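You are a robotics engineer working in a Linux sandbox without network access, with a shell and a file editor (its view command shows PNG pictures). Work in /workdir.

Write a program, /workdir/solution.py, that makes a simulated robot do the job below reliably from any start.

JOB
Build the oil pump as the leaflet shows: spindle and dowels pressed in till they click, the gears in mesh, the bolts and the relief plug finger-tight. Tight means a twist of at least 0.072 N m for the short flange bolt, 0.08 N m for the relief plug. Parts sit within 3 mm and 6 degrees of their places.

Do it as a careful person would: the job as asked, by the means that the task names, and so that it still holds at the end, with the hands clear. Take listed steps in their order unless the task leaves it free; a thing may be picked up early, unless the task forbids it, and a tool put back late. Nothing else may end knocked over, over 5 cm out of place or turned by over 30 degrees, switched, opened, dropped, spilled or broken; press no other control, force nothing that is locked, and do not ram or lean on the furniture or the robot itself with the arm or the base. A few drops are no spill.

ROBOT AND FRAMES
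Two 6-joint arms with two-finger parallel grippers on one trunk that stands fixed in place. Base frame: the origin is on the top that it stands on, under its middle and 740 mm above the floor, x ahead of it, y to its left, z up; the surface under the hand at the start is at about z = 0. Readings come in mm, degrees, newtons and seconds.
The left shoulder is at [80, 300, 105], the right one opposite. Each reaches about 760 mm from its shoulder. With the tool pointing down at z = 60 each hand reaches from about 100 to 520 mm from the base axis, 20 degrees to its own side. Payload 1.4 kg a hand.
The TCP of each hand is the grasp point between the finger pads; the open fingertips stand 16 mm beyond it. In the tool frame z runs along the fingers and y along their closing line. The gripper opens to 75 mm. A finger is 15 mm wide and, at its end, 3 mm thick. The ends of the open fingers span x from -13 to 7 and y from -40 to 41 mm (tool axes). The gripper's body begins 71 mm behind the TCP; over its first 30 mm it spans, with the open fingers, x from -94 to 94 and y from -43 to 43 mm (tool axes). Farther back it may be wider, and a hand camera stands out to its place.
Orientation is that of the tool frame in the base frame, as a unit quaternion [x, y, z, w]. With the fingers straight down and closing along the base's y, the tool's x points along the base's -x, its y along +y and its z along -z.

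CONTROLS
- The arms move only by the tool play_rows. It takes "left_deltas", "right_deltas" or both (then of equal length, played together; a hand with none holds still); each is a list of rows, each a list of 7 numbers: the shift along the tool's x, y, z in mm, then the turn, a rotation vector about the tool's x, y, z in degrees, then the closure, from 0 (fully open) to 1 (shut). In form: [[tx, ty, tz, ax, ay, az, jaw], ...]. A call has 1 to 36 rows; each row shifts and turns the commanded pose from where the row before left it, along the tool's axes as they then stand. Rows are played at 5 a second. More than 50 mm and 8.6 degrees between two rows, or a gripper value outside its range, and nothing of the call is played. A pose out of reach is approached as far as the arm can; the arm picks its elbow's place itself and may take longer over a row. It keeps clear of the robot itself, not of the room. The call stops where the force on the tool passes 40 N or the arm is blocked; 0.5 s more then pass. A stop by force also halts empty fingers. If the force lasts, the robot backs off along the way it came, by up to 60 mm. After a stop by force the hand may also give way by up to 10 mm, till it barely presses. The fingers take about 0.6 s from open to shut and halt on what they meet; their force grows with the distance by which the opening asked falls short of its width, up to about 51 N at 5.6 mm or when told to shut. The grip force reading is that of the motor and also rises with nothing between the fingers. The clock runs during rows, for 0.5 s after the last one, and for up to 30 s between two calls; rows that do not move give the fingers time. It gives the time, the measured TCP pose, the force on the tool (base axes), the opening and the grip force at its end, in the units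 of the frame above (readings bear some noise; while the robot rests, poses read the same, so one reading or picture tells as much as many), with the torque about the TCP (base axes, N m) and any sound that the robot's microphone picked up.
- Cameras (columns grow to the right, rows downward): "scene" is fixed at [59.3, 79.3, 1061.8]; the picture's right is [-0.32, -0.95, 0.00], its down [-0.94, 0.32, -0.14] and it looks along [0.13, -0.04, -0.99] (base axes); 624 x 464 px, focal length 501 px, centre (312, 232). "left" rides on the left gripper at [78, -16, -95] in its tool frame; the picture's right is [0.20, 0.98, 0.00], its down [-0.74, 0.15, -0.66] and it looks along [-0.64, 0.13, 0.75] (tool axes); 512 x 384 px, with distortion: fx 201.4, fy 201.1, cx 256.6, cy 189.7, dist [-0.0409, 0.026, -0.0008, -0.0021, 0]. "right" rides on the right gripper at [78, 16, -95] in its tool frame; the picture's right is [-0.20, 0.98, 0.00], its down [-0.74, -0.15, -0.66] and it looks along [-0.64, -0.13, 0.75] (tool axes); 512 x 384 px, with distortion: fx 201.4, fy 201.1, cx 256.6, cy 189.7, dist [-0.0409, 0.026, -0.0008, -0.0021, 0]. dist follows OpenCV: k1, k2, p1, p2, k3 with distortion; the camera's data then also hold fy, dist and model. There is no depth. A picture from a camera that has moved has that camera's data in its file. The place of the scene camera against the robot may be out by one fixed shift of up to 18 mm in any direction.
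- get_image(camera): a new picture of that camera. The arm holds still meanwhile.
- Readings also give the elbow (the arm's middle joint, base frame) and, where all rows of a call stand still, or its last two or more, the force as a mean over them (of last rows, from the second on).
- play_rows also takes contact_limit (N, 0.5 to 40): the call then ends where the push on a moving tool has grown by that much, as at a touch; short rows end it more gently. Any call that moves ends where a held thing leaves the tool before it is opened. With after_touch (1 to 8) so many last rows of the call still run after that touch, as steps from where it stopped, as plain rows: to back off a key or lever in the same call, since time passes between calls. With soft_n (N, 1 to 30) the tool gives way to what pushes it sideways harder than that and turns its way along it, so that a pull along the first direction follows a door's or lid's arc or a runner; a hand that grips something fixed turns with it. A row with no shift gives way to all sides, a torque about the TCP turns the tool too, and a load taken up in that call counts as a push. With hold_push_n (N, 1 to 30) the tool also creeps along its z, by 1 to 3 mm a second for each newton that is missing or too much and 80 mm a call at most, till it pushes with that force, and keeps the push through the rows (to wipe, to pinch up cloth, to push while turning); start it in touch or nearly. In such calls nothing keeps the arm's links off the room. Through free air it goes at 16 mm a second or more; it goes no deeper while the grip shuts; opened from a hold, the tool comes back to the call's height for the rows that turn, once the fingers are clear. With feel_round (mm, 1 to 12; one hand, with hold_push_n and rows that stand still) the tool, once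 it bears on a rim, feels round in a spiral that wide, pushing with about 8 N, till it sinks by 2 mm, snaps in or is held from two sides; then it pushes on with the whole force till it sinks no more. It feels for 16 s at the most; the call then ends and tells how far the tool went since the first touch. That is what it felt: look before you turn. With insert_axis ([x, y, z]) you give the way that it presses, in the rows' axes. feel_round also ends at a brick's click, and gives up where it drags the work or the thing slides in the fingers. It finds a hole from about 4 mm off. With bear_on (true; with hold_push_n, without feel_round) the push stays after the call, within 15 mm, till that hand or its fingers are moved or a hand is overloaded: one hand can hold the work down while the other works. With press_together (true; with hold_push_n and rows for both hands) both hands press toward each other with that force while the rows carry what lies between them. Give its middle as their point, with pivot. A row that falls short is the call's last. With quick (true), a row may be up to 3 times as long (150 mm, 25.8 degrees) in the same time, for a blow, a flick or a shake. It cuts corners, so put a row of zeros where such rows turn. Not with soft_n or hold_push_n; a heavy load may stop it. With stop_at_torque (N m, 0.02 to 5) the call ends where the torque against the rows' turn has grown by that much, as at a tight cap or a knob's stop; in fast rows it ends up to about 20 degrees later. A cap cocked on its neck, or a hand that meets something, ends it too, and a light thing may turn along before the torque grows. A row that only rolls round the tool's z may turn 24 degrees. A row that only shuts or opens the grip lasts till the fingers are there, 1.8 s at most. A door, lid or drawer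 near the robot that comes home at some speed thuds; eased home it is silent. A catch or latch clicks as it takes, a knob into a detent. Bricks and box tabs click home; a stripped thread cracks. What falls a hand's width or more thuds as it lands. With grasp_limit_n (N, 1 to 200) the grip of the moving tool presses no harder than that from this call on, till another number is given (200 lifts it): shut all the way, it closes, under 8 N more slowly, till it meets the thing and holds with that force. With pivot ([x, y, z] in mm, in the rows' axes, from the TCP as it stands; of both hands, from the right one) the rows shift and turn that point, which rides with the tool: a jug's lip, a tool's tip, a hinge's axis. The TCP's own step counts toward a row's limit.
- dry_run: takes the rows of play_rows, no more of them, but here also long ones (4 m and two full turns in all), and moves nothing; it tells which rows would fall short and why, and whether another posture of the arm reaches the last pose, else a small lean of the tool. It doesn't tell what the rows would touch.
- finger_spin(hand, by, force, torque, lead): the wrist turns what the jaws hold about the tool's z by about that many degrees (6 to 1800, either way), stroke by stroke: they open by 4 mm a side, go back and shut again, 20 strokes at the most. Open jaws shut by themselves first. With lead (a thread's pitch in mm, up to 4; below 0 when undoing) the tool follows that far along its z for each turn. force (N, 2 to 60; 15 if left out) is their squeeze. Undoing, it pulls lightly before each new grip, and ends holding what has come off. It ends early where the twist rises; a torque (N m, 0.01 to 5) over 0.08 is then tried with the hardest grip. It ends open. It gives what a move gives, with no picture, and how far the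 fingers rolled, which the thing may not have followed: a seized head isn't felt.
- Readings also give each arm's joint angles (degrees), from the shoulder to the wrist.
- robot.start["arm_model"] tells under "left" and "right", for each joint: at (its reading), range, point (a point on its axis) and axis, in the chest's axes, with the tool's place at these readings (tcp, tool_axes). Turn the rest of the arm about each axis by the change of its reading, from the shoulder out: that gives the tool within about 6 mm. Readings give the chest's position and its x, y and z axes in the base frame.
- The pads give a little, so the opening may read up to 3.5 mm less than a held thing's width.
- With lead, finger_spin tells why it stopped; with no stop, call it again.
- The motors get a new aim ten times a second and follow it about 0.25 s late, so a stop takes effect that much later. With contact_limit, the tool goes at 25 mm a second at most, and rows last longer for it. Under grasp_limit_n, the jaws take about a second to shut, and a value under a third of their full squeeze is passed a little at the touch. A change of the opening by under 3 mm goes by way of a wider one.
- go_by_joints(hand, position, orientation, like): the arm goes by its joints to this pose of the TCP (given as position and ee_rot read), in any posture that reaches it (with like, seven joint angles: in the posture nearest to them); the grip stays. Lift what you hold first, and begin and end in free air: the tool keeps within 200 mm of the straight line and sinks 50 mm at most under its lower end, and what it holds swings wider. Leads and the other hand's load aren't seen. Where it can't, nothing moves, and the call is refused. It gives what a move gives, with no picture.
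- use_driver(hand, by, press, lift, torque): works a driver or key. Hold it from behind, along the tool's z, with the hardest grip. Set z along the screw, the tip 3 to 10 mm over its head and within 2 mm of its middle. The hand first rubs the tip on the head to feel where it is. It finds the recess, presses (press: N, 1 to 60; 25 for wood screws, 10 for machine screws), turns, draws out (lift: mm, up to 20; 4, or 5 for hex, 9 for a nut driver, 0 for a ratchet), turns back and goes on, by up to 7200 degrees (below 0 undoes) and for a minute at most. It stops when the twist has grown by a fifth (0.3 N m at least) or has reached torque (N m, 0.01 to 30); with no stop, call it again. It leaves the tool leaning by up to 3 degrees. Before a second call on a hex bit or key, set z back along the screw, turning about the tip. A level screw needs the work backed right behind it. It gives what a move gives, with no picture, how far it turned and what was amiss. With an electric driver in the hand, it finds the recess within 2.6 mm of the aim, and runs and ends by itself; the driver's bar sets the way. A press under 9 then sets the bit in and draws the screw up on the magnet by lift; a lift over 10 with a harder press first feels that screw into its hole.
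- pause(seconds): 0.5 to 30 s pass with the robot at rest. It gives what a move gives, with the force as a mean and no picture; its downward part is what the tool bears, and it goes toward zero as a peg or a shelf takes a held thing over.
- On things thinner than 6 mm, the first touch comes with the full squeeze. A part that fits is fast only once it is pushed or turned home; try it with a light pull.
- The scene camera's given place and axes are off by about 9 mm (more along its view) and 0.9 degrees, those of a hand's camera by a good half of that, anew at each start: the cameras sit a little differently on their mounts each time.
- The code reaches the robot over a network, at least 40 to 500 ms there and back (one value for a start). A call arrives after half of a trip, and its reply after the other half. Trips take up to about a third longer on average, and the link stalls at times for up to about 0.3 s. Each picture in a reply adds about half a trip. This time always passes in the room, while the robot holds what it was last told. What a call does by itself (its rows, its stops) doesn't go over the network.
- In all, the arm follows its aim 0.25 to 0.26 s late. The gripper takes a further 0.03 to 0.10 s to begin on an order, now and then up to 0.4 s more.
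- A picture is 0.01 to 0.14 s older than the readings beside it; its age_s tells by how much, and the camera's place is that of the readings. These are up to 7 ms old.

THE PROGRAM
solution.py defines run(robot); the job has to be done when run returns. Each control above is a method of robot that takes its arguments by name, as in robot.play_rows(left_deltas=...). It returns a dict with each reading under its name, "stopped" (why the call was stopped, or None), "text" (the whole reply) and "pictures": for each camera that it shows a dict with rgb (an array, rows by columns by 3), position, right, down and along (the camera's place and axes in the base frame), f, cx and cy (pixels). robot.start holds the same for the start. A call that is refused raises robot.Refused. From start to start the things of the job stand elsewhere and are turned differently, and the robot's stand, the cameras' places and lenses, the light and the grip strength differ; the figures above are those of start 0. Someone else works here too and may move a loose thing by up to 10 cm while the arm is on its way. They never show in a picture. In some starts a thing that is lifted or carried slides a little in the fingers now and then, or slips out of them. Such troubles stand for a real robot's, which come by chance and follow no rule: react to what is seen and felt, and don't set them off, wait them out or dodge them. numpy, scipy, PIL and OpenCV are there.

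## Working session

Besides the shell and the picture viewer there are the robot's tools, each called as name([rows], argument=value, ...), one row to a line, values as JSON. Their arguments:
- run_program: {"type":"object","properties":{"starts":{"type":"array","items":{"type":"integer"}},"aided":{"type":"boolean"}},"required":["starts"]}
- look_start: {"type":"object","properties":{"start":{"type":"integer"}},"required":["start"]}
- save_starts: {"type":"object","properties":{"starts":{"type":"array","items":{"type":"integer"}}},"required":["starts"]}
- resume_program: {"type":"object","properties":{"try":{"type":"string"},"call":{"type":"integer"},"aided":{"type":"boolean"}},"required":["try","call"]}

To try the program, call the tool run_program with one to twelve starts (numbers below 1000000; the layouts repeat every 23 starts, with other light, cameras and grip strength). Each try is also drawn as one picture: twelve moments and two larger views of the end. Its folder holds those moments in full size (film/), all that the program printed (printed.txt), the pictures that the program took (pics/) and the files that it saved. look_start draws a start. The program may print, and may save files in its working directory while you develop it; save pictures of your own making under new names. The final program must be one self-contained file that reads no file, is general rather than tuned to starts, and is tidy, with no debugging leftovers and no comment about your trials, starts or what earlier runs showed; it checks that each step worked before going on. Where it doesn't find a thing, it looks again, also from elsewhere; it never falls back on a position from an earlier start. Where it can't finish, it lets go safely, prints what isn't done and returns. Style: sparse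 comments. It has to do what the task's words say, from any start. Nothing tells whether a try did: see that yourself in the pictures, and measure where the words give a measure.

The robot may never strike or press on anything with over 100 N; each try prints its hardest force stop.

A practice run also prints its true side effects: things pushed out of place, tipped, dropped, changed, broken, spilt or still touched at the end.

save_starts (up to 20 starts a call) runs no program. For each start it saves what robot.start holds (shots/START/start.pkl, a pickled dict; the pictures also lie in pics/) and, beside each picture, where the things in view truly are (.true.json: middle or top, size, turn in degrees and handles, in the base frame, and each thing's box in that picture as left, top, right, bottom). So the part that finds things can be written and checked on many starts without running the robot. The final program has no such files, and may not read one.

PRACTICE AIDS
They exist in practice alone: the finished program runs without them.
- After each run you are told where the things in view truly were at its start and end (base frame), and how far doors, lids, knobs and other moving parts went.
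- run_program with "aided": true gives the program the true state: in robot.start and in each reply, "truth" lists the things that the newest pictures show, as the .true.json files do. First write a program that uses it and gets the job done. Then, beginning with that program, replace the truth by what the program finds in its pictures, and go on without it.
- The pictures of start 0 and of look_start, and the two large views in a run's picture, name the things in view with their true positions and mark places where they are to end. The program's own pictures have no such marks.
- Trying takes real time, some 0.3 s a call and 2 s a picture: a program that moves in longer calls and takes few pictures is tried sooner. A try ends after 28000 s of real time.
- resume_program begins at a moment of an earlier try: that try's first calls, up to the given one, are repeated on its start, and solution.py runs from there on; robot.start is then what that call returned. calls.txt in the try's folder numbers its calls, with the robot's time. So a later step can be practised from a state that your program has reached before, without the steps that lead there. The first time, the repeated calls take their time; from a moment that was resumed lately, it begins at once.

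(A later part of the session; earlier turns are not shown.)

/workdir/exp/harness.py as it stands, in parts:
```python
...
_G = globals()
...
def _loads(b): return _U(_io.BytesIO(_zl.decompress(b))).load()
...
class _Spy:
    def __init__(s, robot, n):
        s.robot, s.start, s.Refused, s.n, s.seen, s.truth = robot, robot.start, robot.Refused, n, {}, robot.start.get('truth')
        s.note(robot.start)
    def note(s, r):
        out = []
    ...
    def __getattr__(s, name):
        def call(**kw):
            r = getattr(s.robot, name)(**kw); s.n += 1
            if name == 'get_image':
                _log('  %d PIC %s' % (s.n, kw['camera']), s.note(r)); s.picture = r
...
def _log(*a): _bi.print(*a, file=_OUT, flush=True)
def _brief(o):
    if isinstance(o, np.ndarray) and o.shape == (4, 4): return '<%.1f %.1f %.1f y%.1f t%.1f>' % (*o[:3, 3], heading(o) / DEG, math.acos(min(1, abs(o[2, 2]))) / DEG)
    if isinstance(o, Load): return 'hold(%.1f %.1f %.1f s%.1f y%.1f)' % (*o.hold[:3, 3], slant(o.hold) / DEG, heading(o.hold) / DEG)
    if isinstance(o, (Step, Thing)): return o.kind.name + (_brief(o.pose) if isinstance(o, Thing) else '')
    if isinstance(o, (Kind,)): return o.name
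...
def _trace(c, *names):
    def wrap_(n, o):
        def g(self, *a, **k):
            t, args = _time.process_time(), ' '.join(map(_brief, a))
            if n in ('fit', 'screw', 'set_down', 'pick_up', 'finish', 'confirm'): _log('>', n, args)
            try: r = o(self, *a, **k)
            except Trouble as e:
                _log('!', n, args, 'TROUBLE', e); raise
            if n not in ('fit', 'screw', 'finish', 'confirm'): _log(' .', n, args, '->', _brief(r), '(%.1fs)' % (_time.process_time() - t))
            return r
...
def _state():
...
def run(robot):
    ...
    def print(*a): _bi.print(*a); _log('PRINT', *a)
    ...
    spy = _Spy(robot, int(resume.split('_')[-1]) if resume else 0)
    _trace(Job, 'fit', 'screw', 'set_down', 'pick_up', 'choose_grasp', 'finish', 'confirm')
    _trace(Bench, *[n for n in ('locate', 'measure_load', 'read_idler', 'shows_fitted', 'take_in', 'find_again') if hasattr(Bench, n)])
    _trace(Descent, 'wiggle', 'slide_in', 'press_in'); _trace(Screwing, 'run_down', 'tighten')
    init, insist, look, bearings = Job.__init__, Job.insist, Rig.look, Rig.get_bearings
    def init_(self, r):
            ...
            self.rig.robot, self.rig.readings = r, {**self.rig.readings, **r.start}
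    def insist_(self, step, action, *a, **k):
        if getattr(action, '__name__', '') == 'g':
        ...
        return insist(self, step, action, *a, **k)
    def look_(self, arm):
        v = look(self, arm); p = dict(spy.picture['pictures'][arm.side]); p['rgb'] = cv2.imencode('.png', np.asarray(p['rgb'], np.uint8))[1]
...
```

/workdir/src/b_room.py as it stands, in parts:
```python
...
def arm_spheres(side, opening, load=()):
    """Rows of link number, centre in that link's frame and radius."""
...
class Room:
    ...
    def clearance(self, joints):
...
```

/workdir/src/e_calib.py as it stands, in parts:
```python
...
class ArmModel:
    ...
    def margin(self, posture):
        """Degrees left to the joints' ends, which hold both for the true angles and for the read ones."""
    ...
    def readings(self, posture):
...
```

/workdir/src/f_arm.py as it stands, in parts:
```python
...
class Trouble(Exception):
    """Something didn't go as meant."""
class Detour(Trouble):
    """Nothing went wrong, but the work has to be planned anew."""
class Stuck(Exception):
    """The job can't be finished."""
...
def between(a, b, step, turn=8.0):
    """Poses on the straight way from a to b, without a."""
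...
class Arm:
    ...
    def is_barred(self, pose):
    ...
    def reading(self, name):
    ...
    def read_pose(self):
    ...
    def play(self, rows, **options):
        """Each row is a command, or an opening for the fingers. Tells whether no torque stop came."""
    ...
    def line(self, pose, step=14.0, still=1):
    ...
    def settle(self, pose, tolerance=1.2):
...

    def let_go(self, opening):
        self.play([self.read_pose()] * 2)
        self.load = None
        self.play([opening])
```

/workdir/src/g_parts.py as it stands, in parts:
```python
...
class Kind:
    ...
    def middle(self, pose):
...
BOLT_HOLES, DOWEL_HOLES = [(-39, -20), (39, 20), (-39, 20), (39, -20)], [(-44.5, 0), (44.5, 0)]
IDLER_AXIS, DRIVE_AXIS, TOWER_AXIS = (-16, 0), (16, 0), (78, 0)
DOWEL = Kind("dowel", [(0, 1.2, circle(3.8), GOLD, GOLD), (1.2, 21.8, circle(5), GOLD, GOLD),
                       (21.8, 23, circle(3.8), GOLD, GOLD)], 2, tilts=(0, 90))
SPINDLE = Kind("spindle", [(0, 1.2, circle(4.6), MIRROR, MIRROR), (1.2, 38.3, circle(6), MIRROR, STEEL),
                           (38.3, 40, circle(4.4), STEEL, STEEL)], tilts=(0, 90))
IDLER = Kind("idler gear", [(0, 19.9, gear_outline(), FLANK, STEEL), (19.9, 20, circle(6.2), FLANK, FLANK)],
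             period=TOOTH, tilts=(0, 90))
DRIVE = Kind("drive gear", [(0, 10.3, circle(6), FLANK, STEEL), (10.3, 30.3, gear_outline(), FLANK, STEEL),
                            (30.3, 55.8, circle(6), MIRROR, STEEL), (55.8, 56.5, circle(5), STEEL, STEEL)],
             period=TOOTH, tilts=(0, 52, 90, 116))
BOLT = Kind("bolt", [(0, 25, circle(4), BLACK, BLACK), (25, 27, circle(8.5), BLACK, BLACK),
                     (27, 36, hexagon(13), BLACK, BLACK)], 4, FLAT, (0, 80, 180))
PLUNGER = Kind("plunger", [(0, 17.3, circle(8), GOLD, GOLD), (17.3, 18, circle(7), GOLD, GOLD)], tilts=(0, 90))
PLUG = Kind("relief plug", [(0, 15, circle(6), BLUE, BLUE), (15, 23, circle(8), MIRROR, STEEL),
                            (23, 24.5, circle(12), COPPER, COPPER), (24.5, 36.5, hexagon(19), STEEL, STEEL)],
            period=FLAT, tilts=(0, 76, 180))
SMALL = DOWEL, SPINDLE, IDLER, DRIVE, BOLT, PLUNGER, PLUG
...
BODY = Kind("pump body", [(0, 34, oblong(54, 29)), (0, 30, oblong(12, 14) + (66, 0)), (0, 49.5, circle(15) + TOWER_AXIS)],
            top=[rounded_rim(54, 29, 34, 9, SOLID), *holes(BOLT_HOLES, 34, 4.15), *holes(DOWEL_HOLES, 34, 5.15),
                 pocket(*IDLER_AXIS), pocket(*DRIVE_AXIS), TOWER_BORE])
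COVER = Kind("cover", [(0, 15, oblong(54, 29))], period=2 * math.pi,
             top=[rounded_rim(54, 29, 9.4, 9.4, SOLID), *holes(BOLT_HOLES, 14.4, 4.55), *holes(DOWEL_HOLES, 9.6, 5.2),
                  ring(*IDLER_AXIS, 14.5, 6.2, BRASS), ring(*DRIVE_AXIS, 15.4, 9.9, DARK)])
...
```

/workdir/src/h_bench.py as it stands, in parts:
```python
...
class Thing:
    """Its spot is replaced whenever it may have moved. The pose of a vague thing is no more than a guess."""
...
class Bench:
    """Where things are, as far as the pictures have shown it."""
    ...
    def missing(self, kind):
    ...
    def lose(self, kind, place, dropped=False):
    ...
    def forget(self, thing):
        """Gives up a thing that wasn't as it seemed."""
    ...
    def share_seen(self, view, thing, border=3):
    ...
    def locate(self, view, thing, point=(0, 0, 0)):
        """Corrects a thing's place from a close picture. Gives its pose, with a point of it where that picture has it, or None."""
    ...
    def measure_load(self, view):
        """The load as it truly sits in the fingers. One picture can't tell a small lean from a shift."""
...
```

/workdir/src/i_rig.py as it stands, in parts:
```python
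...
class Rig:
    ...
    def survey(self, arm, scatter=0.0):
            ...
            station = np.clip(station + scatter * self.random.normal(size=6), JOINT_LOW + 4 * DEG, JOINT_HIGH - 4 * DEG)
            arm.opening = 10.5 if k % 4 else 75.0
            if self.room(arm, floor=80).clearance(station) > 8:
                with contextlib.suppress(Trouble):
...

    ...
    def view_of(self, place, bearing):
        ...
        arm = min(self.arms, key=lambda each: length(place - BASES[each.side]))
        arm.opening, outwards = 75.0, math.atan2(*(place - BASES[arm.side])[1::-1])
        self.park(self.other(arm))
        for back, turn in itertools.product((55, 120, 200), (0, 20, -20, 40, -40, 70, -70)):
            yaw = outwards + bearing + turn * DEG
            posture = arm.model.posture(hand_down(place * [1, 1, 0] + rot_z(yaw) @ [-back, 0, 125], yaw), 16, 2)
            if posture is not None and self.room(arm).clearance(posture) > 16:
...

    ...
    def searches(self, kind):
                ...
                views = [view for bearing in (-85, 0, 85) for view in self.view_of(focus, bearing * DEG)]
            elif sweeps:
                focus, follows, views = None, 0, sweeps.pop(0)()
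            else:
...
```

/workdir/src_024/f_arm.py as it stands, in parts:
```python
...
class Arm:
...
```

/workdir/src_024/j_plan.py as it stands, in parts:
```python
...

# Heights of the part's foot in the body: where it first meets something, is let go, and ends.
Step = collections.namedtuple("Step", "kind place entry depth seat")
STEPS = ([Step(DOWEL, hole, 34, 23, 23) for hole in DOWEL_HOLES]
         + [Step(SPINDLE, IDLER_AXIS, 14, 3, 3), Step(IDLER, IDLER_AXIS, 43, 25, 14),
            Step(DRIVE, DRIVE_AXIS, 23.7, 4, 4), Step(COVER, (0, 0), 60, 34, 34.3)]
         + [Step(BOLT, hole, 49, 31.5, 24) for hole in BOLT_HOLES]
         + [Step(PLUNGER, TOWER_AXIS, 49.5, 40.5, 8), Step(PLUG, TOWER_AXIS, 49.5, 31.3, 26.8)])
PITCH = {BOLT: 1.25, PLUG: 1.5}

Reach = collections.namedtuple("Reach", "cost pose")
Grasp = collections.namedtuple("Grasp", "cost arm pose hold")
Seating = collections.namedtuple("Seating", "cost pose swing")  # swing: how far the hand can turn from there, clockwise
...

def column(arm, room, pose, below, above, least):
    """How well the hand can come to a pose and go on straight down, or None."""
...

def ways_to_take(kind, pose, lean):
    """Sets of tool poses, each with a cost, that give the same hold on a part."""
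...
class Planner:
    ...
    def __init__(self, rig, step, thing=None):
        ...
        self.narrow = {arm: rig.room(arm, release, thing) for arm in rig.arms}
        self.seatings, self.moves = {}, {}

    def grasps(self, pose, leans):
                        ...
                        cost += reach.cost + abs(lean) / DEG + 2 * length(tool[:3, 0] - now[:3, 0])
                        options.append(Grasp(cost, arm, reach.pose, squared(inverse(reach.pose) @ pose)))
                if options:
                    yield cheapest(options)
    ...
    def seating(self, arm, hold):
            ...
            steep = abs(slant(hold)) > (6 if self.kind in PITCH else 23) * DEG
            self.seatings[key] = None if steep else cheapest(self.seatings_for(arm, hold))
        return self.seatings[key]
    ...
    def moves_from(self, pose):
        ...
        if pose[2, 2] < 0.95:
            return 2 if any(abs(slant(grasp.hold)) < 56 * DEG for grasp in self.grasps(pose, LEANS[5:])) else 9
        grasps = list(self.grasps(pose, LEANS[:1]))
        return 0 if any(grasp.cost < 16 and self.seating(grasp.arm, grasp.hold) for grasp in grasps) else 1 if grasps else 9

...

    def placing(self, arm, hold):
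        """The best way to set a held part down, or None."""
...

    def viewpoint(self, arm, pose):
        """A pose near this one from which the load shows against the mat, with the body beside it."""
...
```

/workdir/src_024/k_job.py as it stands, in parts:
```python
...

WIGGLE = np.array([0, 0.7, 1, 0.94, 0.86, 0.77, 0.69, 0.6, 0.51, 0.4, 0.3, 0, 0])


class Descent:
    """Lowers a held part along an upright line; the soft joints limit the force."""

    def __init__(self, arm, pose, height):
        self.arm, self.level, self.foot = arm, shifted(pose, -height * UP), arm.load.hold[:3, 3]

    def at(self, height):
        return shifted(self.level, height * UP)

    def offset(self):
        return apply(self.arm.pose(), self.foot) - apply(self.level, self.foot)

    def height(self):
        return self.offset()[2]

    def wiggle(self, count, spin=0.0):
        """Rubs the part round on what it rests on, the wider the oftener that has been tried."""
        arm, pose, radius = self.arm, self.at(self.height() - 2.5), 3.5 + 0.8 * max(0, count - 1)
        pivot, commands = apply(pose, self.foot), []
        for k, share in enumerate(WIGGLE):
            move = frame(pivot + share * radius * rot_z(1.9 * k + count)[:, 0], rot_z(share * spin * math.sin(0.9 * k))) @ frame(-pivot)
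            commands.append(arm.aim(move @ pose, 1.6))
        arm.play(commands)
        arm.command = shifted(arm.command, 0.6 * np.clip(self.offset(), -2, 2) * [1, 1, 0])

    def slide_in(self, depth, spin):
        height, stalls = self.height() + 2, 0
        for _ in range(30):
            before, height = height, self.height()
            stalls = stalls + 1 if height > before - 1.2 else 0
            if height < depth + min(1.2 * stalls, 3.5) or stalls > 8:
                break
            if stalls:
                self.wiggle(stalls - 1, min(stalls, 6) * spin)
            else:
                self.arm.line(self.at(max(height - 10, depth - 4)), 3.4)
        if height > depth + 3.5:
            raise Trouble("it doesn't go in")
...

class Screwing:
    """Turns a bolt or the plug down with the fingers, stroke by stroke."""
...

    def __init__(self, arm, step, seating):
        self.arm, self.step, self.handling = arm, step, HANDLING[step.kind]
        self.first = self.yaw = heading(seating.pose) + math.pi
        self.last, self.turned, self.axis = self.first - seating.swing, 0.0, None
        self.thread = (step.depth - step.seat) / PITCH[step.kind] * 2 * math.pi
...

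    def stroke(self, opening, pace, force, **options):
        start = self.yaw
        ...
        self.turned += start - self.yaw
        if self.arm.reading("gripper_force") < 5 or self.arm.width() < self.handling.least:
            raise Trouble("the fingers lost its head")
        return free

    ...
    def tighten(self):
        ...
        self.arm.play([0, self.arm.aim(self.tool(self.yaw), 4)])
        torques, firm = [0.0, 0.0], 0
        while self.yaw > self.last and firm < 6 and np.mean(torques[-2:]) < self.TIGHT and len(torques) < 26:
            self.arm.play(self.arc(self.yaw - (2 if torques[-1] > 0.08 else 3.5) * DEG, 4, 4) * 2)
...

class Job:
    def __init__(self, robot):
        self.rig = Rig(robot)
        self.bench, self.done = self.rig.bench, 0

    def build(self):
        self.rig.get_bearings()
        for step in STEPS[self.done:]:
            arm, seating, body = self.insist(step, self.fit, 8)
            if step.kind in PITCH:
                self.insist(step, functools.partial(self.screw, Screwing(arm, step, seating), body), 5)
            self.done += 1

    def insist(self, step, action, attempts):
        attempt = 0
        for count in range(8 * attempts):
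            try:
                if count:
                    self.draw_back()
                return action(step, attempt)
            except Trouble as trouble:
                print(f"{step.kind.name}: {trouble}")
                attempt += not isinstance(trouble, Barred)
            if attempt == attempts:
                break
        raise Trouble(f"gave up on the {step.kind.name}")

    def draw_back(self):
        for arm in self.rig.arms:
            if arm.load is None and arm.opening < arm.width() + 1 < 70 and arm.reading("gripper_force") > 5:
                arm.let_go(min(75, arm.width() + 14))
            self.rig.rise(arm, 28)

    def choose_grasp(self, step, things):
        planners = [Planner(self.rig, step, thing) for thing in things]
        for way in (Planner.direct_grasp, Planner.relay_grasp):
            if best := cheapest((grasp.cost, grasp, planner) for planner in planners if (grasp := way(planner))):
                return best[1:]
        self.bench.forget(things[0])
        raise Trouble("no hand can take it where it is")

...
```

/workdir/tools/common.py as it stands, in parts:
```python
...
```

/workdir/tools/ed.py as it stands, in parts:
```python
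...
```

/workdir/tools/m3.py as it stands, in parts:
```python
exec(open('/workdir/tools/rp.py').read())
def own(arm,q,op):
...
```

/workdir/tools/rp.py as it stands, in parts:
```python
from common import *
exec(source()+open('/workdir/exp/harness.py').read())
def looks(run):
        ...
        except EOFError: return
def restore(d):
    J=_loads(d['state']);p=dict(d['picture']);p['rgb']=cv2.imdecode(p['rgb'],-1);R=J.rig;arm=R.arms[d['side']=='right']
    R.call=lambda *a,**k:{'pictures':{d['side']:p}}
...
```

```bash
cd /workdir/tools && cat > e2.py <<'E'
from ed import *
sub('j','''# Heights of the part's foot in the body: where it first meets something, is let go, and ends.
Step = collections.namedtuple("Step", "kind place entry depth seat")
STEPS = ([Step(DOWEL, hole, 34, 23, 23) for hole in DOWEL_HOLES]
         + [Step(SPINDLE, IDLER_AXIS, 14, 3, 3), Step(IDLER, IDLER_AXIS, 43, 25, 14),
            Step(DRIVE, DRIVE_AXIS, 23.7, 4, 4), Step(COVER, (0, 0), 60, 34, 34.3)]
         + [Step(BOLT, hole, 49, 31.5, 24) for hole in BOLT_HOLES]
         + [Step(PLUNGER, TOWER_AXIS, 49.5, 40.5, 8), Step(PLUG, TOWER_AXIS, 49.5, 31.3, 26.8)])
''','''# Heights of the part's foot in the body: where it first meets something, would lodge if dropped, is let go, and ends.
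Step = collections.namedtuple("Step", "kind place entry lodged depth seat")
STEPS = ([Step(DOWEL, hole, 34, 31, 23, 23) for hole in DOWEL_HOLES]
         + [Step(SPINDLE, IDLER_AXIS, 14, 10, 3, 3), Step(IDLER, IDLER_AXIS, 43, 36, 25, 14),
            Step(DRIVE, DRIVE_AXIS, 23.7, 22, 4, 4), Step(COVER, (0, 0), 60, 36, 34, 34.3)]
         + [Step(BOLT, hole, 49, 31.5, 31.5, 24) for hole in BOLT_HOLES]
         + [Step(PLUNGER, TOWER_AXIS, 49.5, 49.5, 40.5, 8), Step(PLUG, TOWER_AXIS, 49.5, 31.3, 31.3, 26.8)])
''')
sub('j','''Grasp = collections.namedtuple("Grasp", "cost arm pose hold")''','''Grasp = collections.namedtuple("Grasp", "cost thing arm pose opening load")''')
swap('j','def column(','def ways_to_take','''def pinched(kind, tool, pose):
    """The load that a hand has after closing anyhow on a part."""
    hold = inverse(tool) @ pose
    return Load(kind, shifted(hold, (0, -apply(hold, kind.centre)[1], 0)), tool[:3, :3])


def column(arm, room, pose, below, above, least, give=3):
    """How well the hand can come to a pose and go on straight down, or None."""
    posture = arm.model.posture(pose, give, 3)
    if posture is None or arm.is_barred(reached := arm.model.tool(posture)) or room.clearance(posture) < least:
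        return None
    stops = [shifted(reached, z * UP) for z in np.arange(-below, 0, 9)] + [backed(reached, min(z, above)) for z in (0, 8, 18, 30, 45, 99)]
    postures = [arm.model.posture(stop, 12, 1) for stop in stops]
    gap = -1 if any(each is None for each in postures) else room.clearance(np.array(postures)).min()
    tilt = length(reached[:3, 2] - pose[:3, 2]) / DEG
    cramp = max(0, 12 - arm.model.margin(posture))
    return Reach(5 * tilt + 0.3 * max(0, 12 - gap) ** 2 + 0.5 * cramp, reached) if gap > least else None


''')
sub('j','''                        options.append(Grasp(cost, arm, reach.pose, squared(inverse(reach.pose) @ pose)))
''','''                        load = Load(self.kind, squared(inverse(reach.pose) @ pose))
                        options.append(Grasp(cost, self.thing, arm, reach.pose, self.opening, load))
''')
sub('j','any(abs(slant(grasp.hold)) < 56','any(abs(slant(grasp.load.hold)) < 56')
sub('j','grasp.cost < 16 and self.seating(grasp.arm, grasp.hold)','grasp.cost < 16 and self.seating(grasp.arm, grasp.load.hold)')
swap('j','    def placing(','    def viewpoint','''    def placing(self, arm, load):
        """The best way to set a load down, or None. It is stood up if the hand can lean far enough."""
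        _, hold, attitude = load
        if attitude is None:
            lean = slant(hold)
            if abs(lean) > 62 * DEG:
                lean -= math.copysign(max(self.kind.tilts[:2]) * DEG, lean)
            attitude = hand_down((0, 0, 0), 0, lean)[:3, :3]
        best, lying = None, attitude[2] @ hold[:3, 2] < 0.95
        for k, place in enumerate(self.free_places(arm)):
            reaches = []
            for yaw in np.arange(0, 360, 15) * DEG:
                tool = frame(rotation=rot_z(yaw) @ attitude)
                lowest = apply(tool @ hold, self.kind.corners)[:, 2].min()
                tool = shifted(tool, place - (*self.kind.middle(tool @ hold)[:2], lowest))
                reaches.append(column(arm, self.wide[arm], tool, 0, CARRY, 5))
            for reach in sorted(filter(None, reaches), key=lambda each: each.cost)[:24 if self.kind is COVER or lying else 1]:
                best = cheapest([best, Placing(self.moves_from(reach.pose @ hold) + reach.cost / 100, reach.pose)])
                if best.moves < (2.1 if lying else 0.04 + 0.02 * k):
                    return best
        return best

    def direct_grasp(self):
        for leans in (LEANS[:1], LEANS[1:5] if self.thing.tilt() < 0.3 else LEANS[1:]):
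            best = cheapest(grasp._replace(cost=grasp.cost + seating.cost) for grasp in self.grasps(self.thing.pose, leans)
                            if (seating := self.seating(grasp.arm, grasp.load.hold)))
            if best:
                return best
        return None

    def relay_grasp(self):
        best, grasps = None, self.grasps(self.thing.pose, LEANS)
        for grasp in sorted(grasps, key=lambda each: each.cost + 2 * abs(slant(each.load.hold)) / DEG)[:6]:
            if placing := self.placing(grasp.arm, grasp.load):
                best = cheapest([best, grasp._replace(cost=grasp.cost + 100 * (1 + placing.moves))])
                if placing.moves < 1:
                    break
        return best

    def rough_grasp(self):
        """Any pinch that gets the part out of where it is; at need the fingertips may graze its neighbours."""
        kind, thing, pinches = self.kind, self.thing, []
        corners, centre = apply(thing.pose, kind.corners), apply(thing.pose, kind.centre)
        heights = np.arange(corners[:, 2].min() + 2, corners[:, 2].max() - 4, 3)
        for turn, lean, along, height in itertools.product(range(0, 360, 15), (0, 15, -15, 30, -30), (0, 5, -5), heights):
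            tool = hand_down((*centre[:2], height), thing.yaw() + turn * DEG, lean * DEG) @ frame((along, 0, 0) - TIP)
            across = apply(inverse(tool), corners)[:, 1]
            if np.ptp(across) < 66:
                cost = np.ptp(across) + abs(lean) / 2 + 3 * abs(along) + 2 * abs(height + 6 - centre[2])
                pinches.append((cost, tool @ frame((0, (across.min() + across.max()) / 2, 0)), np.ptp(across)))
        for graze in (1.5, 5, 10):
            for (cost, tool, width), arm in itertools.product(sorted(pinches, key=lambda pinch: pinch[0]), self.rig.arms):
                opening, room = min(75, width + (22 if thing.vague and graze < 5 else 12)), copy.copy(self.wide[arm])
                room.spheres = np.vstack([arm_spheres(arm.side, each) for each in (opening, HANDLING[kind].most + 4)])
                room.spheres[room.spheres[:, 4] < 4, 4] -= graze
                if reach := column(arm, room, tool, 0, CARRY, 1, give=9):
                    return Grasp(cost + 10 * graze, thing, arm, reach.pose, opening, pinched(kind, reach.pose, thing.pose))
        return None

''')
sub('j','        self.seatings, self.moves = {}, {}\n','        self.seatings = {}\n')

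sub('i','            arm.opening = 10.5 if k % 4 else 75.0\n','            arm.opening = 0.0 if arm.load else 10.5 if k % 4 else 75.0\n')
sub('i','''        arm.opening, outwards = 75.0, math.atan2(*(place - BASES[arm.side])[1::-1])
''','''        arm.opening, height = (0.0, 150) if arm.load else (75.0, 125)
        outwards = math.atan2(*(place - BASES[arm.side])[1::-1])
''')
sub('i','rot_z(yaw) @ [-back, 0, 125]','rot_z(yaw) @ [-back, 0, height]')
sub('i','''            elif sweeps:
''','''            elif bench.all(kind):
                return
            elif sweeps:
''')

swap('k','WIGGLE = ','class Screwing','''WIGGLE = np.array([0, 0.7, 1, 0.94, 0.86, 0.77, 0.69, 0.6, 0.51, 0.4, 0.3, 0, 0])
TAPS = np.array([(0, 0, 0), (-1.5, 0, 1), (1.5, 0, -1), (0, 1.3, -2), (0, -1.3, 2), (-3, 0, 0), (3, 0, 0)])


class Descent:
    """Lowers a held part along an upright line; the soft joints limit the force."""

    def __init__(self, arm, pose, height):
        self.arm, self.foot = arm, arm.load.hold[:3, 3]
        self.level = self.meant = shifted(pose, -height * UP)
        self.spin = {DRIVE: 3 * DEG, COVER: 0.8 * DEG}.get(arm.load.kind, 0)

    def at(self, height):
        return shifted(self.level, height * UP)

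    def offset(self):
        return apply(self.arm.pose(), self.foot) - apply(self.level, self.foot)

    def height(self):
        return self.offset()[2]

    def aside(self, pose, shift, turn):
        pivot = apply(pose, self.foot)
        return frame(pivot + shift, rot_z(turn * self.spin)) @ frame(-pivot) @ pose

    def wiggle(self, count):
        """Rubs the part round on what it rests on, the wider the oftener that has been tried."""
        arm, pose, radius = self.arm, self.at(self.height() - 2.5), 3.5 + 0.6 * max(0, count - 1)
        arm.play([arm.aim(self.aside(pose, share * radius * rot_z(1.9 * k + count)[:, 0], share * (count + 1) * math.sin(0.9 * k)), 1.6)
                  for k, share in enumerate(WIGGLE)])
        arm.command = shifted(arm.command, 0.6 * np.clip(self.offset(), -2, 2) * [1, 1, 0])

    def tap(self, count):
        """Lifts the part off what it rests on and sets it down again a little to one side."""
        (x, y, turn), height = TAPS[count], self.height()
        self.level = self.aside(self.meant, rot_z(heading(self.meant)) @ (x, y, 0), turn)
        self.arm.settle(self.at(height + 5), 0.7)
        self.arm.line(self.at(height - 6), 3.4)

    def slide_in(self, step):
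        """A part that is let go on its way only has to get there; the others have to come to rest."""
        rests = step.kind not in (IDLER, PLUNGER)
        height, stalls, taps = self.height() + 2, 0, 0
        for _ in range(45):
            before, height = height, self.height()
            stalls = stalls + 1 if height > before - 1.2 else 0
            if rests and height < step.depth - 6:
                raise Trouble("there is nothing under it")
            if height < step.depth + min(1.2 * stalls, 7 if step.kind is COVER else 3.5) and (stalls or not rests):
                return
            if not stalls:
                self.arm.line(self.at(max(height - 10, step.depth - (9 if rests else 4))), 3.4)
            elif stalls % 2 == 0 and height > step.entry - 5 and taps < len(TAPS):
                self.tap(taps)
                taps += 1
            elif stalls < 9 + taps:
                self.wiggle(stalls - 1 - taps)
            else:
                break
        raise Trouble("it doesn't go in")

    def press_in(self, step):
        arm, snaps = self.arm, self.arm.rig.snaps
        arm.line(self.at(step.entry - 6), 3.4)
        for count in range(len(TAPS)):
            if count:
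                self.tap(count)
            if self.height() > step.entry - 1:
                self.wiggle(1)
            touched = self.height()
            for force in (4, 8, 12, 16, 20, 24):
                if force > 8 and self.height() > max(step.entry - 7.5, touched - 2.8):
                    break
                command = arm.aim(self.at(self.height()), force)
                arm.play(between(arm.command, command, 4) + [command])
                if arm.rig.snaps > snaps:
                    return
                if self.height() < step.depth - 6:
                    raise Trouble("there is nothing under it")
        raise Trouble("it doesn't click home")

    def touch_down(self):
        for _ in range(6):
            before = self.height()
            self.arm.line(self.at(before - 7), 2.4)
            if self.height() > before - 1.2:
                return


''')
sub('k','''    def stroke(self''','''    def check_grip(self):
        if self.arm.reading("gripper_force") < 5 or not self.handling.least < self.arm.width() < self.handling.most:
            raise Trouble("the fingers lost its head")

    def stroke(self''')
sub('k','''        if self.arm.reading("gripper_force") < 5 or self.arm.width() < self.handling.least:
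            raise Trouble("the fingers lost its head")
        return free''','''        self.check_grip()
        return free''')
sub('k','''        torques, firm = [0.0, 0.0], 0
''','''        self.check_grip()
        torques, firm = [0.0, 0.0], 0
''')
swap('k','class Job:',None,'''class Job:
    PATIENCE = 1800  # seconds for one step

    def __init__(self, robot):
        self.rig = Rig(robot)
        self.bench, self.done, self.misfits, self.screwing = self.rig.bench, 0, 0, None

    def build(self):
        self.rig.get_bearings()
        for step in STEPS[self.done:]:
            self.insist(step)
            self.done, self.misfits, self.screwing = self.done + 1, 0, None

    def insist(self, step):
        troubles, deadline = 0, self.rig.readings["time_s"] + self.PATIENCE
        for count in range(200):
            try:
                if count:
                    self.draw_back()
                return self.fit(step)
            except Detour:
                pass
            except Trouble as trouble:
                print(f"{step.kind.name}: {trouble}")
                troubles += 1
            if troubles == 16 or self.rig.readings["time_s"] > deadline:
                break
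        raise Stuck(f"gave up on the {step.kind.name}")

    def draw_back(self):
        for arm in self.rig.arms:
            if arm.load is None and arm.opening < arm.width() + 1 < 70 and arm.reading("gripper_force") > 5:
                arm.let_go(min(75, arm.width() + 14))
            self.rig.rise(arm, 28)

    def holder(self):
        return next((arm for arm in self.rig.arms if arm.load), None)

    def fit(self, step):
        self.rig.find(BODY)
        if self.screwing:
            self.take_head(self.screwing)
        elif self.holder() or self.seek(step):
            self.insert(step, *self.fetch(step))
        if self.screwing:
            self.screwing.run_down()
            if not self.screwing.tighten():
                raise Trouble("it isn't tight yet")
            self.rig.rise(self.screwing.arm)

    def seek(self, step):
        """Finds the part, also after a fall. Tells whether it still has to be put in."""
        bench, kind = self.bench, step.kind
        for views in self.rig.searches(kind):
            lodged = bench.body().pose @ frame((*step.place, step.lodged))
            fell_there = bench.dropped_at is not None and length((bench.dropped_at - lodged[:3, 3])[:2]) < 90
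            bench.dropped_at = None
            if fell_there and kind in (IDLER, PLUNGER) and self.confirm(step, views):
                return False
            if kind in SMALL:
                bench.find_stray(kind, views)
            if fell_there and bench.missing(kind):
                bench.things.append(Thing(kind, lodged, vague=True))
        bench.dropped_at = None
        return True

    def choose_grasp(self, step, things):
        vague = [thing for thing in things if thing.vague]
        planners = [Planner(self.rig, step, thing) for thing in vague or things]
        for way in [Planner.rough_grasp] if vague else [Planner.direct_grasp, Planner.relay_grasp, Planner.rough_grasp]:
            if grasp := cheapest(map(way, planners)):
                return grasp
        self.bench.forget(planners[0].thing)
        for arm in self.rig.arms:
            arm.barred.clear()
        raise Trouble("no hand can take it where it is")

    def approach(self, step, things):
        grasp = self.choose_grasp(step, things)
        grasp.arm.opening = grasp.opening
        self.rig.hover(grasp.arm, grasp.pose)
        return grasp

    def pick_up(self, step):
        grasp = self.approach(step, self.bench.all(step.kind))
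        if not grasp.thing.vague:
            if self.bench.locate(self.rig.look(grasp.arm), grasp.thing) is None:
                self.bench.forget(grasp.thing)
                raise Trouble("it is no longer where it was")
            grasp = self.approach(step, [grasp.thing])
        _, thing, arm, pose, opening, (kind, _, attitude) = grasp
        if attitude is None:
            least, most = HANDLING[kind].least, HANDLING[kind].most
            arm.settle(pose)
        else:
            least, most = min(HANDLING[kind].least, 15), 72
            arm.settle(backed(pose, 22), 1.5)
            arm.line(pose, 5, 2)
        arm.play([0])
        if not least < arm.width() < most:
            self.bench.forget(thing)
            arm.let_go(opening)
            raise Trouble("the fingers missed it")
        self.bench.things.remove(thing)
        arm.load = Load(kind, squared(inverse(arm.pose()) @ thing.pose)) if attitude is None else pinched(kind, arm.pose(), thing.pose)
        self.misfits = 0
        self.rig.rise(arm, 28 if thing.vague else 14)
        return arm

    def set_down(self, arm, step):
        planner, sure = Planner(self.rig, step), arm.load.attitude is None
        placing = planner.placing(arm, arm.load)
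        if placing is None:
            arm.barred.clear()
            arm.load = pinched(step.kind, hand_down((0, 0, 0), 0), hand_down((0, 0, 0), 0) @ arm.load.hold)
            raise Trouble("there is no place to set it down")
        self.rig.hover(arm, placing.pose)
        meant = placing.pose @ arm.load.hold
        if sure:
            arm.load = self.bench.measure_load(self.rig.look(arm))
        descent = Descent(arm, meant @ inverse(arm.load.hold), 0)
        arm.settle(descent.at(11 if sure else 25), 2)
        arm.line(descent.at(5), 3)
        descent.touch_down()
        if sure:
            self.bench.put(step.kind, arm.pose() @ arm.load.hold)
        else:
            self.bench.lose(step.kind, step.kind.middle(meant))
        arm.let_go(min(75, max(planner.opening, arm.width() + 16)))
        self.rig.rise(arm)

    def fetch(self, step):
        """Gets the part into a hand that can fit it, and looks at both it and the body."""
        arm = self.holder() or self.pick_up(step)
        planner = Planner(self.rig, step)
        if arm.load.attitude is None and self.misfits < 2 and (seating := planner.seating(arm, arm.load.hold)):
            self.rig.hover(arm, planner.viewpoint(arm, seating.pose))
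            view = self.rig.look(arm)
            self.sight_body(arm, view, step)
            arm.load = self.bench.measure_load(view)
            if step.kind is DRIVE:
                self.bench.read_teeth(view, IDLER)
            if seating := Planner(self.rig, step).seating(arm, arm.load.hold):
                return arm, seating
        self.set_down(arm, step)
        raise Detour("it has to be taken anew")

    def sight_body(self, arm, view, step):
        pose = self.bench.locate(view, self.bench.body(), (*step.place, max(step.entry, 34)))
        if pose is None:
            arm.barred.append(arm.pose())
            self.bench.forget(self.bench.body())
            raise Trouble("the pump body isn't where it was")
        return pose

    def insert(self, step, arm, seating):
        planned = self.bench.body().pose
        self.rig.hover(arm, seating.pose)
        arm.line(shifted(seating.pose, 5 * UP), 12, 2)
        view = self.rig.look(arm)
        body = self.sight_body(arm, view, step) if self.bench.share_seen(view, self.bench.body()) > 0.3 else planned
        pose = body @ inverse(planned) @ seating.pose
        if length((pose - seating.pose)[:3, 3]) > 4:
            raise Trouble("the pump body has moved")
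        descent = Descent(arm, pose @ frame((-0.6, 0, 0)), step.entry + 4)
        arm.settle(descent.at(step.entry + 4), 0.8)
        self.misfits += 1
        (descent.press_in if step.kind in (DOWEL, SPINDLE) else descent.slide_in)(step)
        if step.kind in PITCH:
            arm.load, self.screwing = None, Screwing(arm, step, seating, body)
        else:
            arm.let_go(HANDLING[step.kind].release)
        if not self.confirm(step, self.views_of_body(arm)):
            self.bench.lose(step.kind, pose[:3, 3], dropped=True)
            raise Trouble("it isn't in its place")
        if step.kind not in PITCH:
            with contextlib.suppress(Trouble):
                self.rig.rise(arm)

    def views_of_body(self, arm):
        with contextlib.suppress(Trouble):
            self.rig.rise(arm)
            yield self.rig.look(arm)
            for bearing in (-60, 60, 0):
                yield from self.rig.view_of(self.bench.body().middle(), bearing * DEG)

    def confirm(self, step, views):
        """Counts a part as fitted. One that neither clicks nor gets tight has to show in its place."""
        self.bench.fitted.append((step.kind, frame((*step.place, step.seat))))
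        if step.kind in (DOWEL, SPINDLE, *PITCH) or any(self.bench.shows_fitted(view, step.kind) for view in views):
            return True
        self.bench.fitted.pop()
        return False

    def take_head(self, screwing):
        """Gets the fingers back on a bolt or the plug that has been put in."""
        arm, step = screwing.arm, screwing.step
        arm.opening, screwing.yaw = screwing.handling.release, screwing.first
        self.rig.hover(arm, screwing.tool(screwing.first))
        screwing.axis = apply(self.sight_body(arm, self.rig.look(arm), step), (*step.place, 0))
        arm.settle(screwing.tool(screwing.first))
        arm.play([0])
        if arm.width() < screwing.handling.least:
            self.screwing = None
            self.bench.fitted.pop()
            self.bench.lose(step.kind, screwing.axis)
            raise Trouble("it isn't in its hole")

    def finish(self):
        """Sets down what is still held and takes both hands away."""
        for _ in range(6):
            with contextlib.suppress(Trouble):
                self.draw_back()
                if self.holder():
                    self.set_down(self.holder(), STEPS[self.done])
                for arm in sorted(self.rig.arms, key=lambda each: abs(each.pose()[1, 3])):
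                    self.rig.park(arm)
                return


def run(robot):
    job = Job(robot)
    for stage in (job.build, job.finish):
        try:
            stage()
        except Exception as error:
            print(f"Stopped: {error}")
    left = [step.kind.name for step in STEPS[job.done:]]
    print("Not fitted: " + ", ".join(left) if left else "The pump is built.")
''')
sub('k','''    def __init__(self, arm, step, seating):''','''    def __init__(self, arm, step, seating, body):''')
sub('k','self.first - seating.swing, 0.0, None','self.first - seating.swing, 0.0, apply(body, (*step.place, 0))')
E
python3 e2.py && cd .. && cat src/*.py > /tmp/s.py && python3 -c "exec(open('/tmp/s.py').read())" && wc -l /tmp/s.py
```

```text
2273 /tmp/s.py
```

```bash
cd /workdir/tools && cat > e3.py <<'E'
from ed import *
swap('f','    def let_go(',None,'''    def let_go(self, opening):
        self.load = None
        for rows in ([self.read_pose()] * 2, [opening]):
            with contextlib.suppress(Trouble):
                self.play(rows)
''')
sub('j','PITCH = {BOLT: 1.25, PLUG: 1.5}\n','PRESSED, LAID, PITCH = (DOWEL, SPINDLE), (IDLER, DRIVE, COVER, PLUNGER), {BOLT: 1.25, PLUG: 1.5}\n')
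sub('j','None if steep else cheapest','None if steep or self.bench.missing(BODY) else cheapest')
swap('j','        heights = np.arange(corners','        for graze in','''        heights = np.arange(corners[:, 2].min() + 2, corners[:, 2].max() - 4, 3)
        for yaw in thing.yaw() + np.arange(0, 360, 15) * DEG:
            local = (corners - centre) @ rot_z(yaw)
            (span, width, _), middle = np.ptp(local, axis=0), (local[:, 1].min() + local[:, 1].max()) / 2
            for lean, along, height in itertools.product((0, 15, -15, 30, -30), (0, 0.14, -0.14, 0.28, -0.28), heights if width < 66 else ()):
                tip = centre * [1, 1, 0] + rot_z(yaw) @ (along * span, middle, height)
                cost = width + abs(lean) / 2 + 80 * abs(along) + 2 * abs(height + 6 - centre[2])
                pinches.append((cost, hand_down(tip, yaw, lean * DEG) @ frame(-TIP), width))
''')
sub('j','(opening, HANDLING[kind].most + 4)','(opening, min(width, HANDLING[kind].most))')
sub('k','if fell_there and kind in (IDLER, PLUNGER) and','if fell_there and kind in LAID and')
sub('k','(descent.press_in if step.kind in (DOWEL, SPINDLE) else','(descent.press_in if step.kind in PRESSED else')
sub('k','if step.kind in (DOWEL, SPINDLE, *PITCH) or any(','if step.kind not in LAID or any(')
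sub('k','''        if step.kind not in PITCH:
            with contextlib.suppress(Trouble):
                self.rig.rise(arm)
''','')
sub('k','''            self.rig.rise(self.screwing.arm)
''','')
sub('k','''        for count in range(200):
            try:
                if count:
                    self.draw_back()
''','''        for _ in range(200):
            try:
                self.draw_back()
''')
sub('k','            self.rig.rise(arm, 28)\n\n    def holder','            self.rig.rise(arm, 28 if arm.load else 14)\n\n    def holder')
sub('k','''        arm.opening, screwing.yaw = screwing.handling.release, screwing.first
        self.rig.hover(arm, screwing.tool(screwing.first))
        screwing.axis = apply(self.sight_body(arm, self.rig.look(arm), step), (*step.place, 0))
''','''        planned = screwing.axis = apply(self.bench.body().pose, (*step.place, 0))
        arm.opening, screwing.yaw = screwing.handling.release, screwing.first
        self.rig.hover(arm, screwing.tool(screwing.first))
        screwing.axis = apply(self.sight_body(arm, self.rig.look(arm), step), (*step.place, 0))
        if length(screwing.axis - planned) > 5:
            raise Detour("the pump body has moved")
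''')
sub('k','''            raise Trouble("the pump body has moved")
        descent''','''            raise Detour("the pump body has moved")
        descent''')
H='/workdir/exp/harness.py'
sub(H,"('locate', 'measure_load', 'read_idler', 'shows_fitted', 'take_in', 'find_again')","('locate', 'measure_load', 'read_teeth', 'shows_fitted', 'take_in', 'find_again', 'find_stray')")
sub(H,"_trace(Job, 'fit', 'screw', 'set_down', 'pick_up', 'choose_grasp', 'finish', 'confirm')","_trace(Job, 'fit', 'take_head', 'set_down', 'pick_up', 'choose_grasp', 'finish', 'confirm', 'insert')")
sub(H,"if n in ('fit', 'screw', 'set_down', 'pick_up', 'finish', 'confirm')","if n in ('fit', 'take_head', 'set_down', 'pick_up', 'finish', 'insert')")
sub(H,"if n not in ('fit', 'screw', 'finish', 'confirm')","if n not in ('fit', 'take_head', 'finish', 'insert')")
sub(H,"_log('!', n, args, 'TROUBLE', e); raise","_log('!', n, args, type(e).__name__.upper(), e); raise")
sub(H,"_trace(Descent, 'wiggle',","_trace(Descent, 'wiggle', 'tap',")
swap(H,"    def insist_(","    def look_(",'''    def insist_(self, step):
        if self.done >= _G.get('UPTO', 99): raise Stuck('practice ends here')
        open('state_%d_%d' % (self.done, spy.n), 'wb').write(_state()); _log('=== STEP', self.done, step.kind.name, 'call', spy.n)
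        if self.done in _G.get('SKIP', ()): return
        spy.drop = None
        if spy.random.random() < _G.get('DROPS', 0): spy.drop = int(spy.random.choice([1, 1, 2, 3, 3, 4, 5]))
        try: insist(self, step)
        except Stuck:
            if 'DROPS' not in _G: raise
            _log('PRINT GAVE UP', step.kind.name); self.finish()
        except Exception: _log('CRASH', _tb.format_exc()); raise
        if _G.get('BORE') and self.done in (5, 10):
            try:
                self.draw_back(); rig = self.rig; place = apply(self.bench.body().pose, (*TOWER_AXIS, 0))
                for lean, z, yaw, arm in itertools.product((18, 10), (190, 210), np.arange(0, 360, 20) * DEG, rig.arms):
                    tool = hand_down((0, 0, 0), yaw, lean * DEG); tool = shifted(tool, place + z * UP - (tool @ arm.model.mount)[:3, 3])
                    q = arm.model.posture(tool, 0, 3)
                    if q is not None and rig.room(arm, 75).clearance(q) > 16 and apply(tool, TIP)[2] > 76:
                        rig.park(rig.other(arm)); rig.travel(arm, q); rig.look(arm); _log('BORE', self.done, spy.n); break
            except Trouble: pass
''')
sub(H,"        s.note(robot.start)\n","        s.note(robot.start); s.drop = None; s.random = np.random.default_rng(int(np.asarray(robot.start['pictures']['scene']['rgb']).sum()) if robot.start.get('pictures') and 'scene' in robot.start['pictures'] else n)\n")
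sub(H,"            r = getattr(s.robot, name)(**kw); s.n += 1\n",'''            k = 'left' if 'left_deltas' in kw else 'right'; arm = _JOB.rig.arms[k == 'right']
            if name == 'play_rows' and arm.load and s.drop is not None:
                s.drop -= 1
                if s.drop < 0:
                    s.drop = None; s.n += 1; jaw = max(0, 1 - (arm.width() + 7) / 75)
                    _log('  %d INJECTED DROP' % s.n, s.note(s.robot.play_rows(**{k + '_deltas': [[0] * 6 + [jaw]] * 3 + [[0] * 6 + [1]]})))
                    kw = {k + '_deltas': [[0] * 6 + [1]]}; r = s.robot.play_rows(**kw); s.n += 1
                    _log('  %d AFTER' % s.n, s.note(r)); return {**r, 'stopped': 'the held thing left the tool'}
            r = getattr(s.robot, name)(**kw); s.n += 1
''')
sub(H,"    init, insist, look, bearings =","""    if 'DROPS' in _G: Job.PATIENCE = 420
    if _G.get('NOSCREW'):
        Screwing.run_down = lambda s: s.stroke(0, 22.5, 3, quick=True)
        Screwing.tighten = lambda s: s.arm.play([s.arm.aim(s.tool(s.yaw)), s.handling.release])
    init, insist, look, bearings =""")
sub(H,"'hold(%.1f %.1f %.1f s%.1f y%.1f)' %","('hold' if o.attitude is None else 'PINCH') + '(%.1f %.1f %.1f s%.1f y%.1f)' %")
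sub(H,"return o.kind.name + (_brief(o.pose) if isinstance(o, Thing) else '')","return o.kind.name + (_brief(o.pose) + '?' * getattr(o, 'vague', 0) if isinstance(o, Thing) else '')")
R='/workdir/tools/rp.py'
sub(R,"def restore(d):\n    J=_loads(d['state']);","""def upgrade(B):
    for k,v in Bench(B.models).__dict__.items(): B.__dict__.setdefault(k,v)
    for t in B.things+B.fixtures: t.__dict__.setdefault('vague',False)
def restore(d):
    J=_loads(d['state']);upgrade(J.bench);""")
E
python3 e3.py && ./mkh && cat data.py | head -40; ls /tmp/B0_* | head -3
```

```text
from common import *
RUNS={int(p.split('start')[1]):p for p in glob.glob('/workdir/runs/019_*')+glob.glob('/workdir/runs/020_*')}
def load(s): return pickle.load(open(RUNS[s]+'/log.pkl','rb'))
PREP={**pickle.load(open('/workdir/prep0.pkl','rb')),**pickle.load(open('/workdir/prep1.pkl','rb'))}
KIND={'oil pump body':'body','pump cover':'cover','idler gear':'idler','drive gear':'drive','relief plunger':'plunger','idler spindle':'spindle','dowel':'dowel','short flange bolt':'bolt','relief plug':'plug','short bolt holder':'bolt holder','pump parts holder':'parts holder','leaflet':'leaflet'}
def views_of(s,G,only=None):
    st,log=load(s);P=PREP[s];out=[];models={}
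    for k in G['SIDES']:
        m=models[k]=G['ArmModel'](k);m.mount=P['mount'][k];m.errors=P['errors'][k]
    for i,d in enumerate(log):
        if d['side']=='scene' or (only and not only(d)): continue
        v=G['View'](d['side'],d['pictures'][d['side']],d[d['side']+'_gripper_width']);m=models[d['side']]
        G['hide_gripper'](v,m.mount);v.pose=m.camera(v.joints)[0];v.tool=m.tool(v.joints);v.tag=d['tag'];v.rgb=d['pictures'][d['side']]['rgb'];v.i=i
        v.truth=[(KIND[t['name']],P['gauge']@G['frame']([*t['centre'][:2],0],G['rot_z'](t['yaw']*G['DEG'])),t) for t in d['truth'] if t['name'] in KIND]
        out.append(v)
    return out
def kinds(G): return {k:G[k.upper()] for k in('dowel','spindle','idler','drive','bolt','plunger','plug')}
def raw_views(s,G):
    st,log=load(s);out=[]
    for i,d in enumerate(log):
        if d['side']=='scene': continue
        v=G['View'](d['side'],d['pictures'][d['side']],d[d['side']+'_gripper_width']);v.tag=d['tag'];v.rgb=d['pictures'][d['side']]['rgb'];v.i=i;v.truth=d['truth']
        v.arms={k:G['joints_from_reading'](k,d[k+'_joint angles']) for k in G['SIDES']};out.append(v)
    return st,out
def gauge(G,B,truth):
    N={'pump body':'oil pump body','cover':'pump cover','bolt holder':'short bolt holder','parts holder':'pump parts holder'};A=[];Q=[]
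    for th in B.things:
        for t in truth:
            if t['name']==N.get(th.kind.name): A.append(t['centre'][:2]);Q.append(G['apply'](th.pose,[19.5*(th.kind.name=='pump body'),0,0])[:2]);break
    A,Q=np.array(A),np.array(Q);a,b=A-A.mean(0),Q-Q.mean(0);th=np.arctan2((a[:,0]*b[:,1]-a[:,1]*b[:,0]).sum(),(a*b).sum())
    return G['frame']([*Q.mean(0),0],G['rot_z'](th))@G['frame']([*-A.mean(0),0])
/tmp/B0_23.pkl
/tmp/B0_24.pkl
/tmp/B0_25.pkl
```

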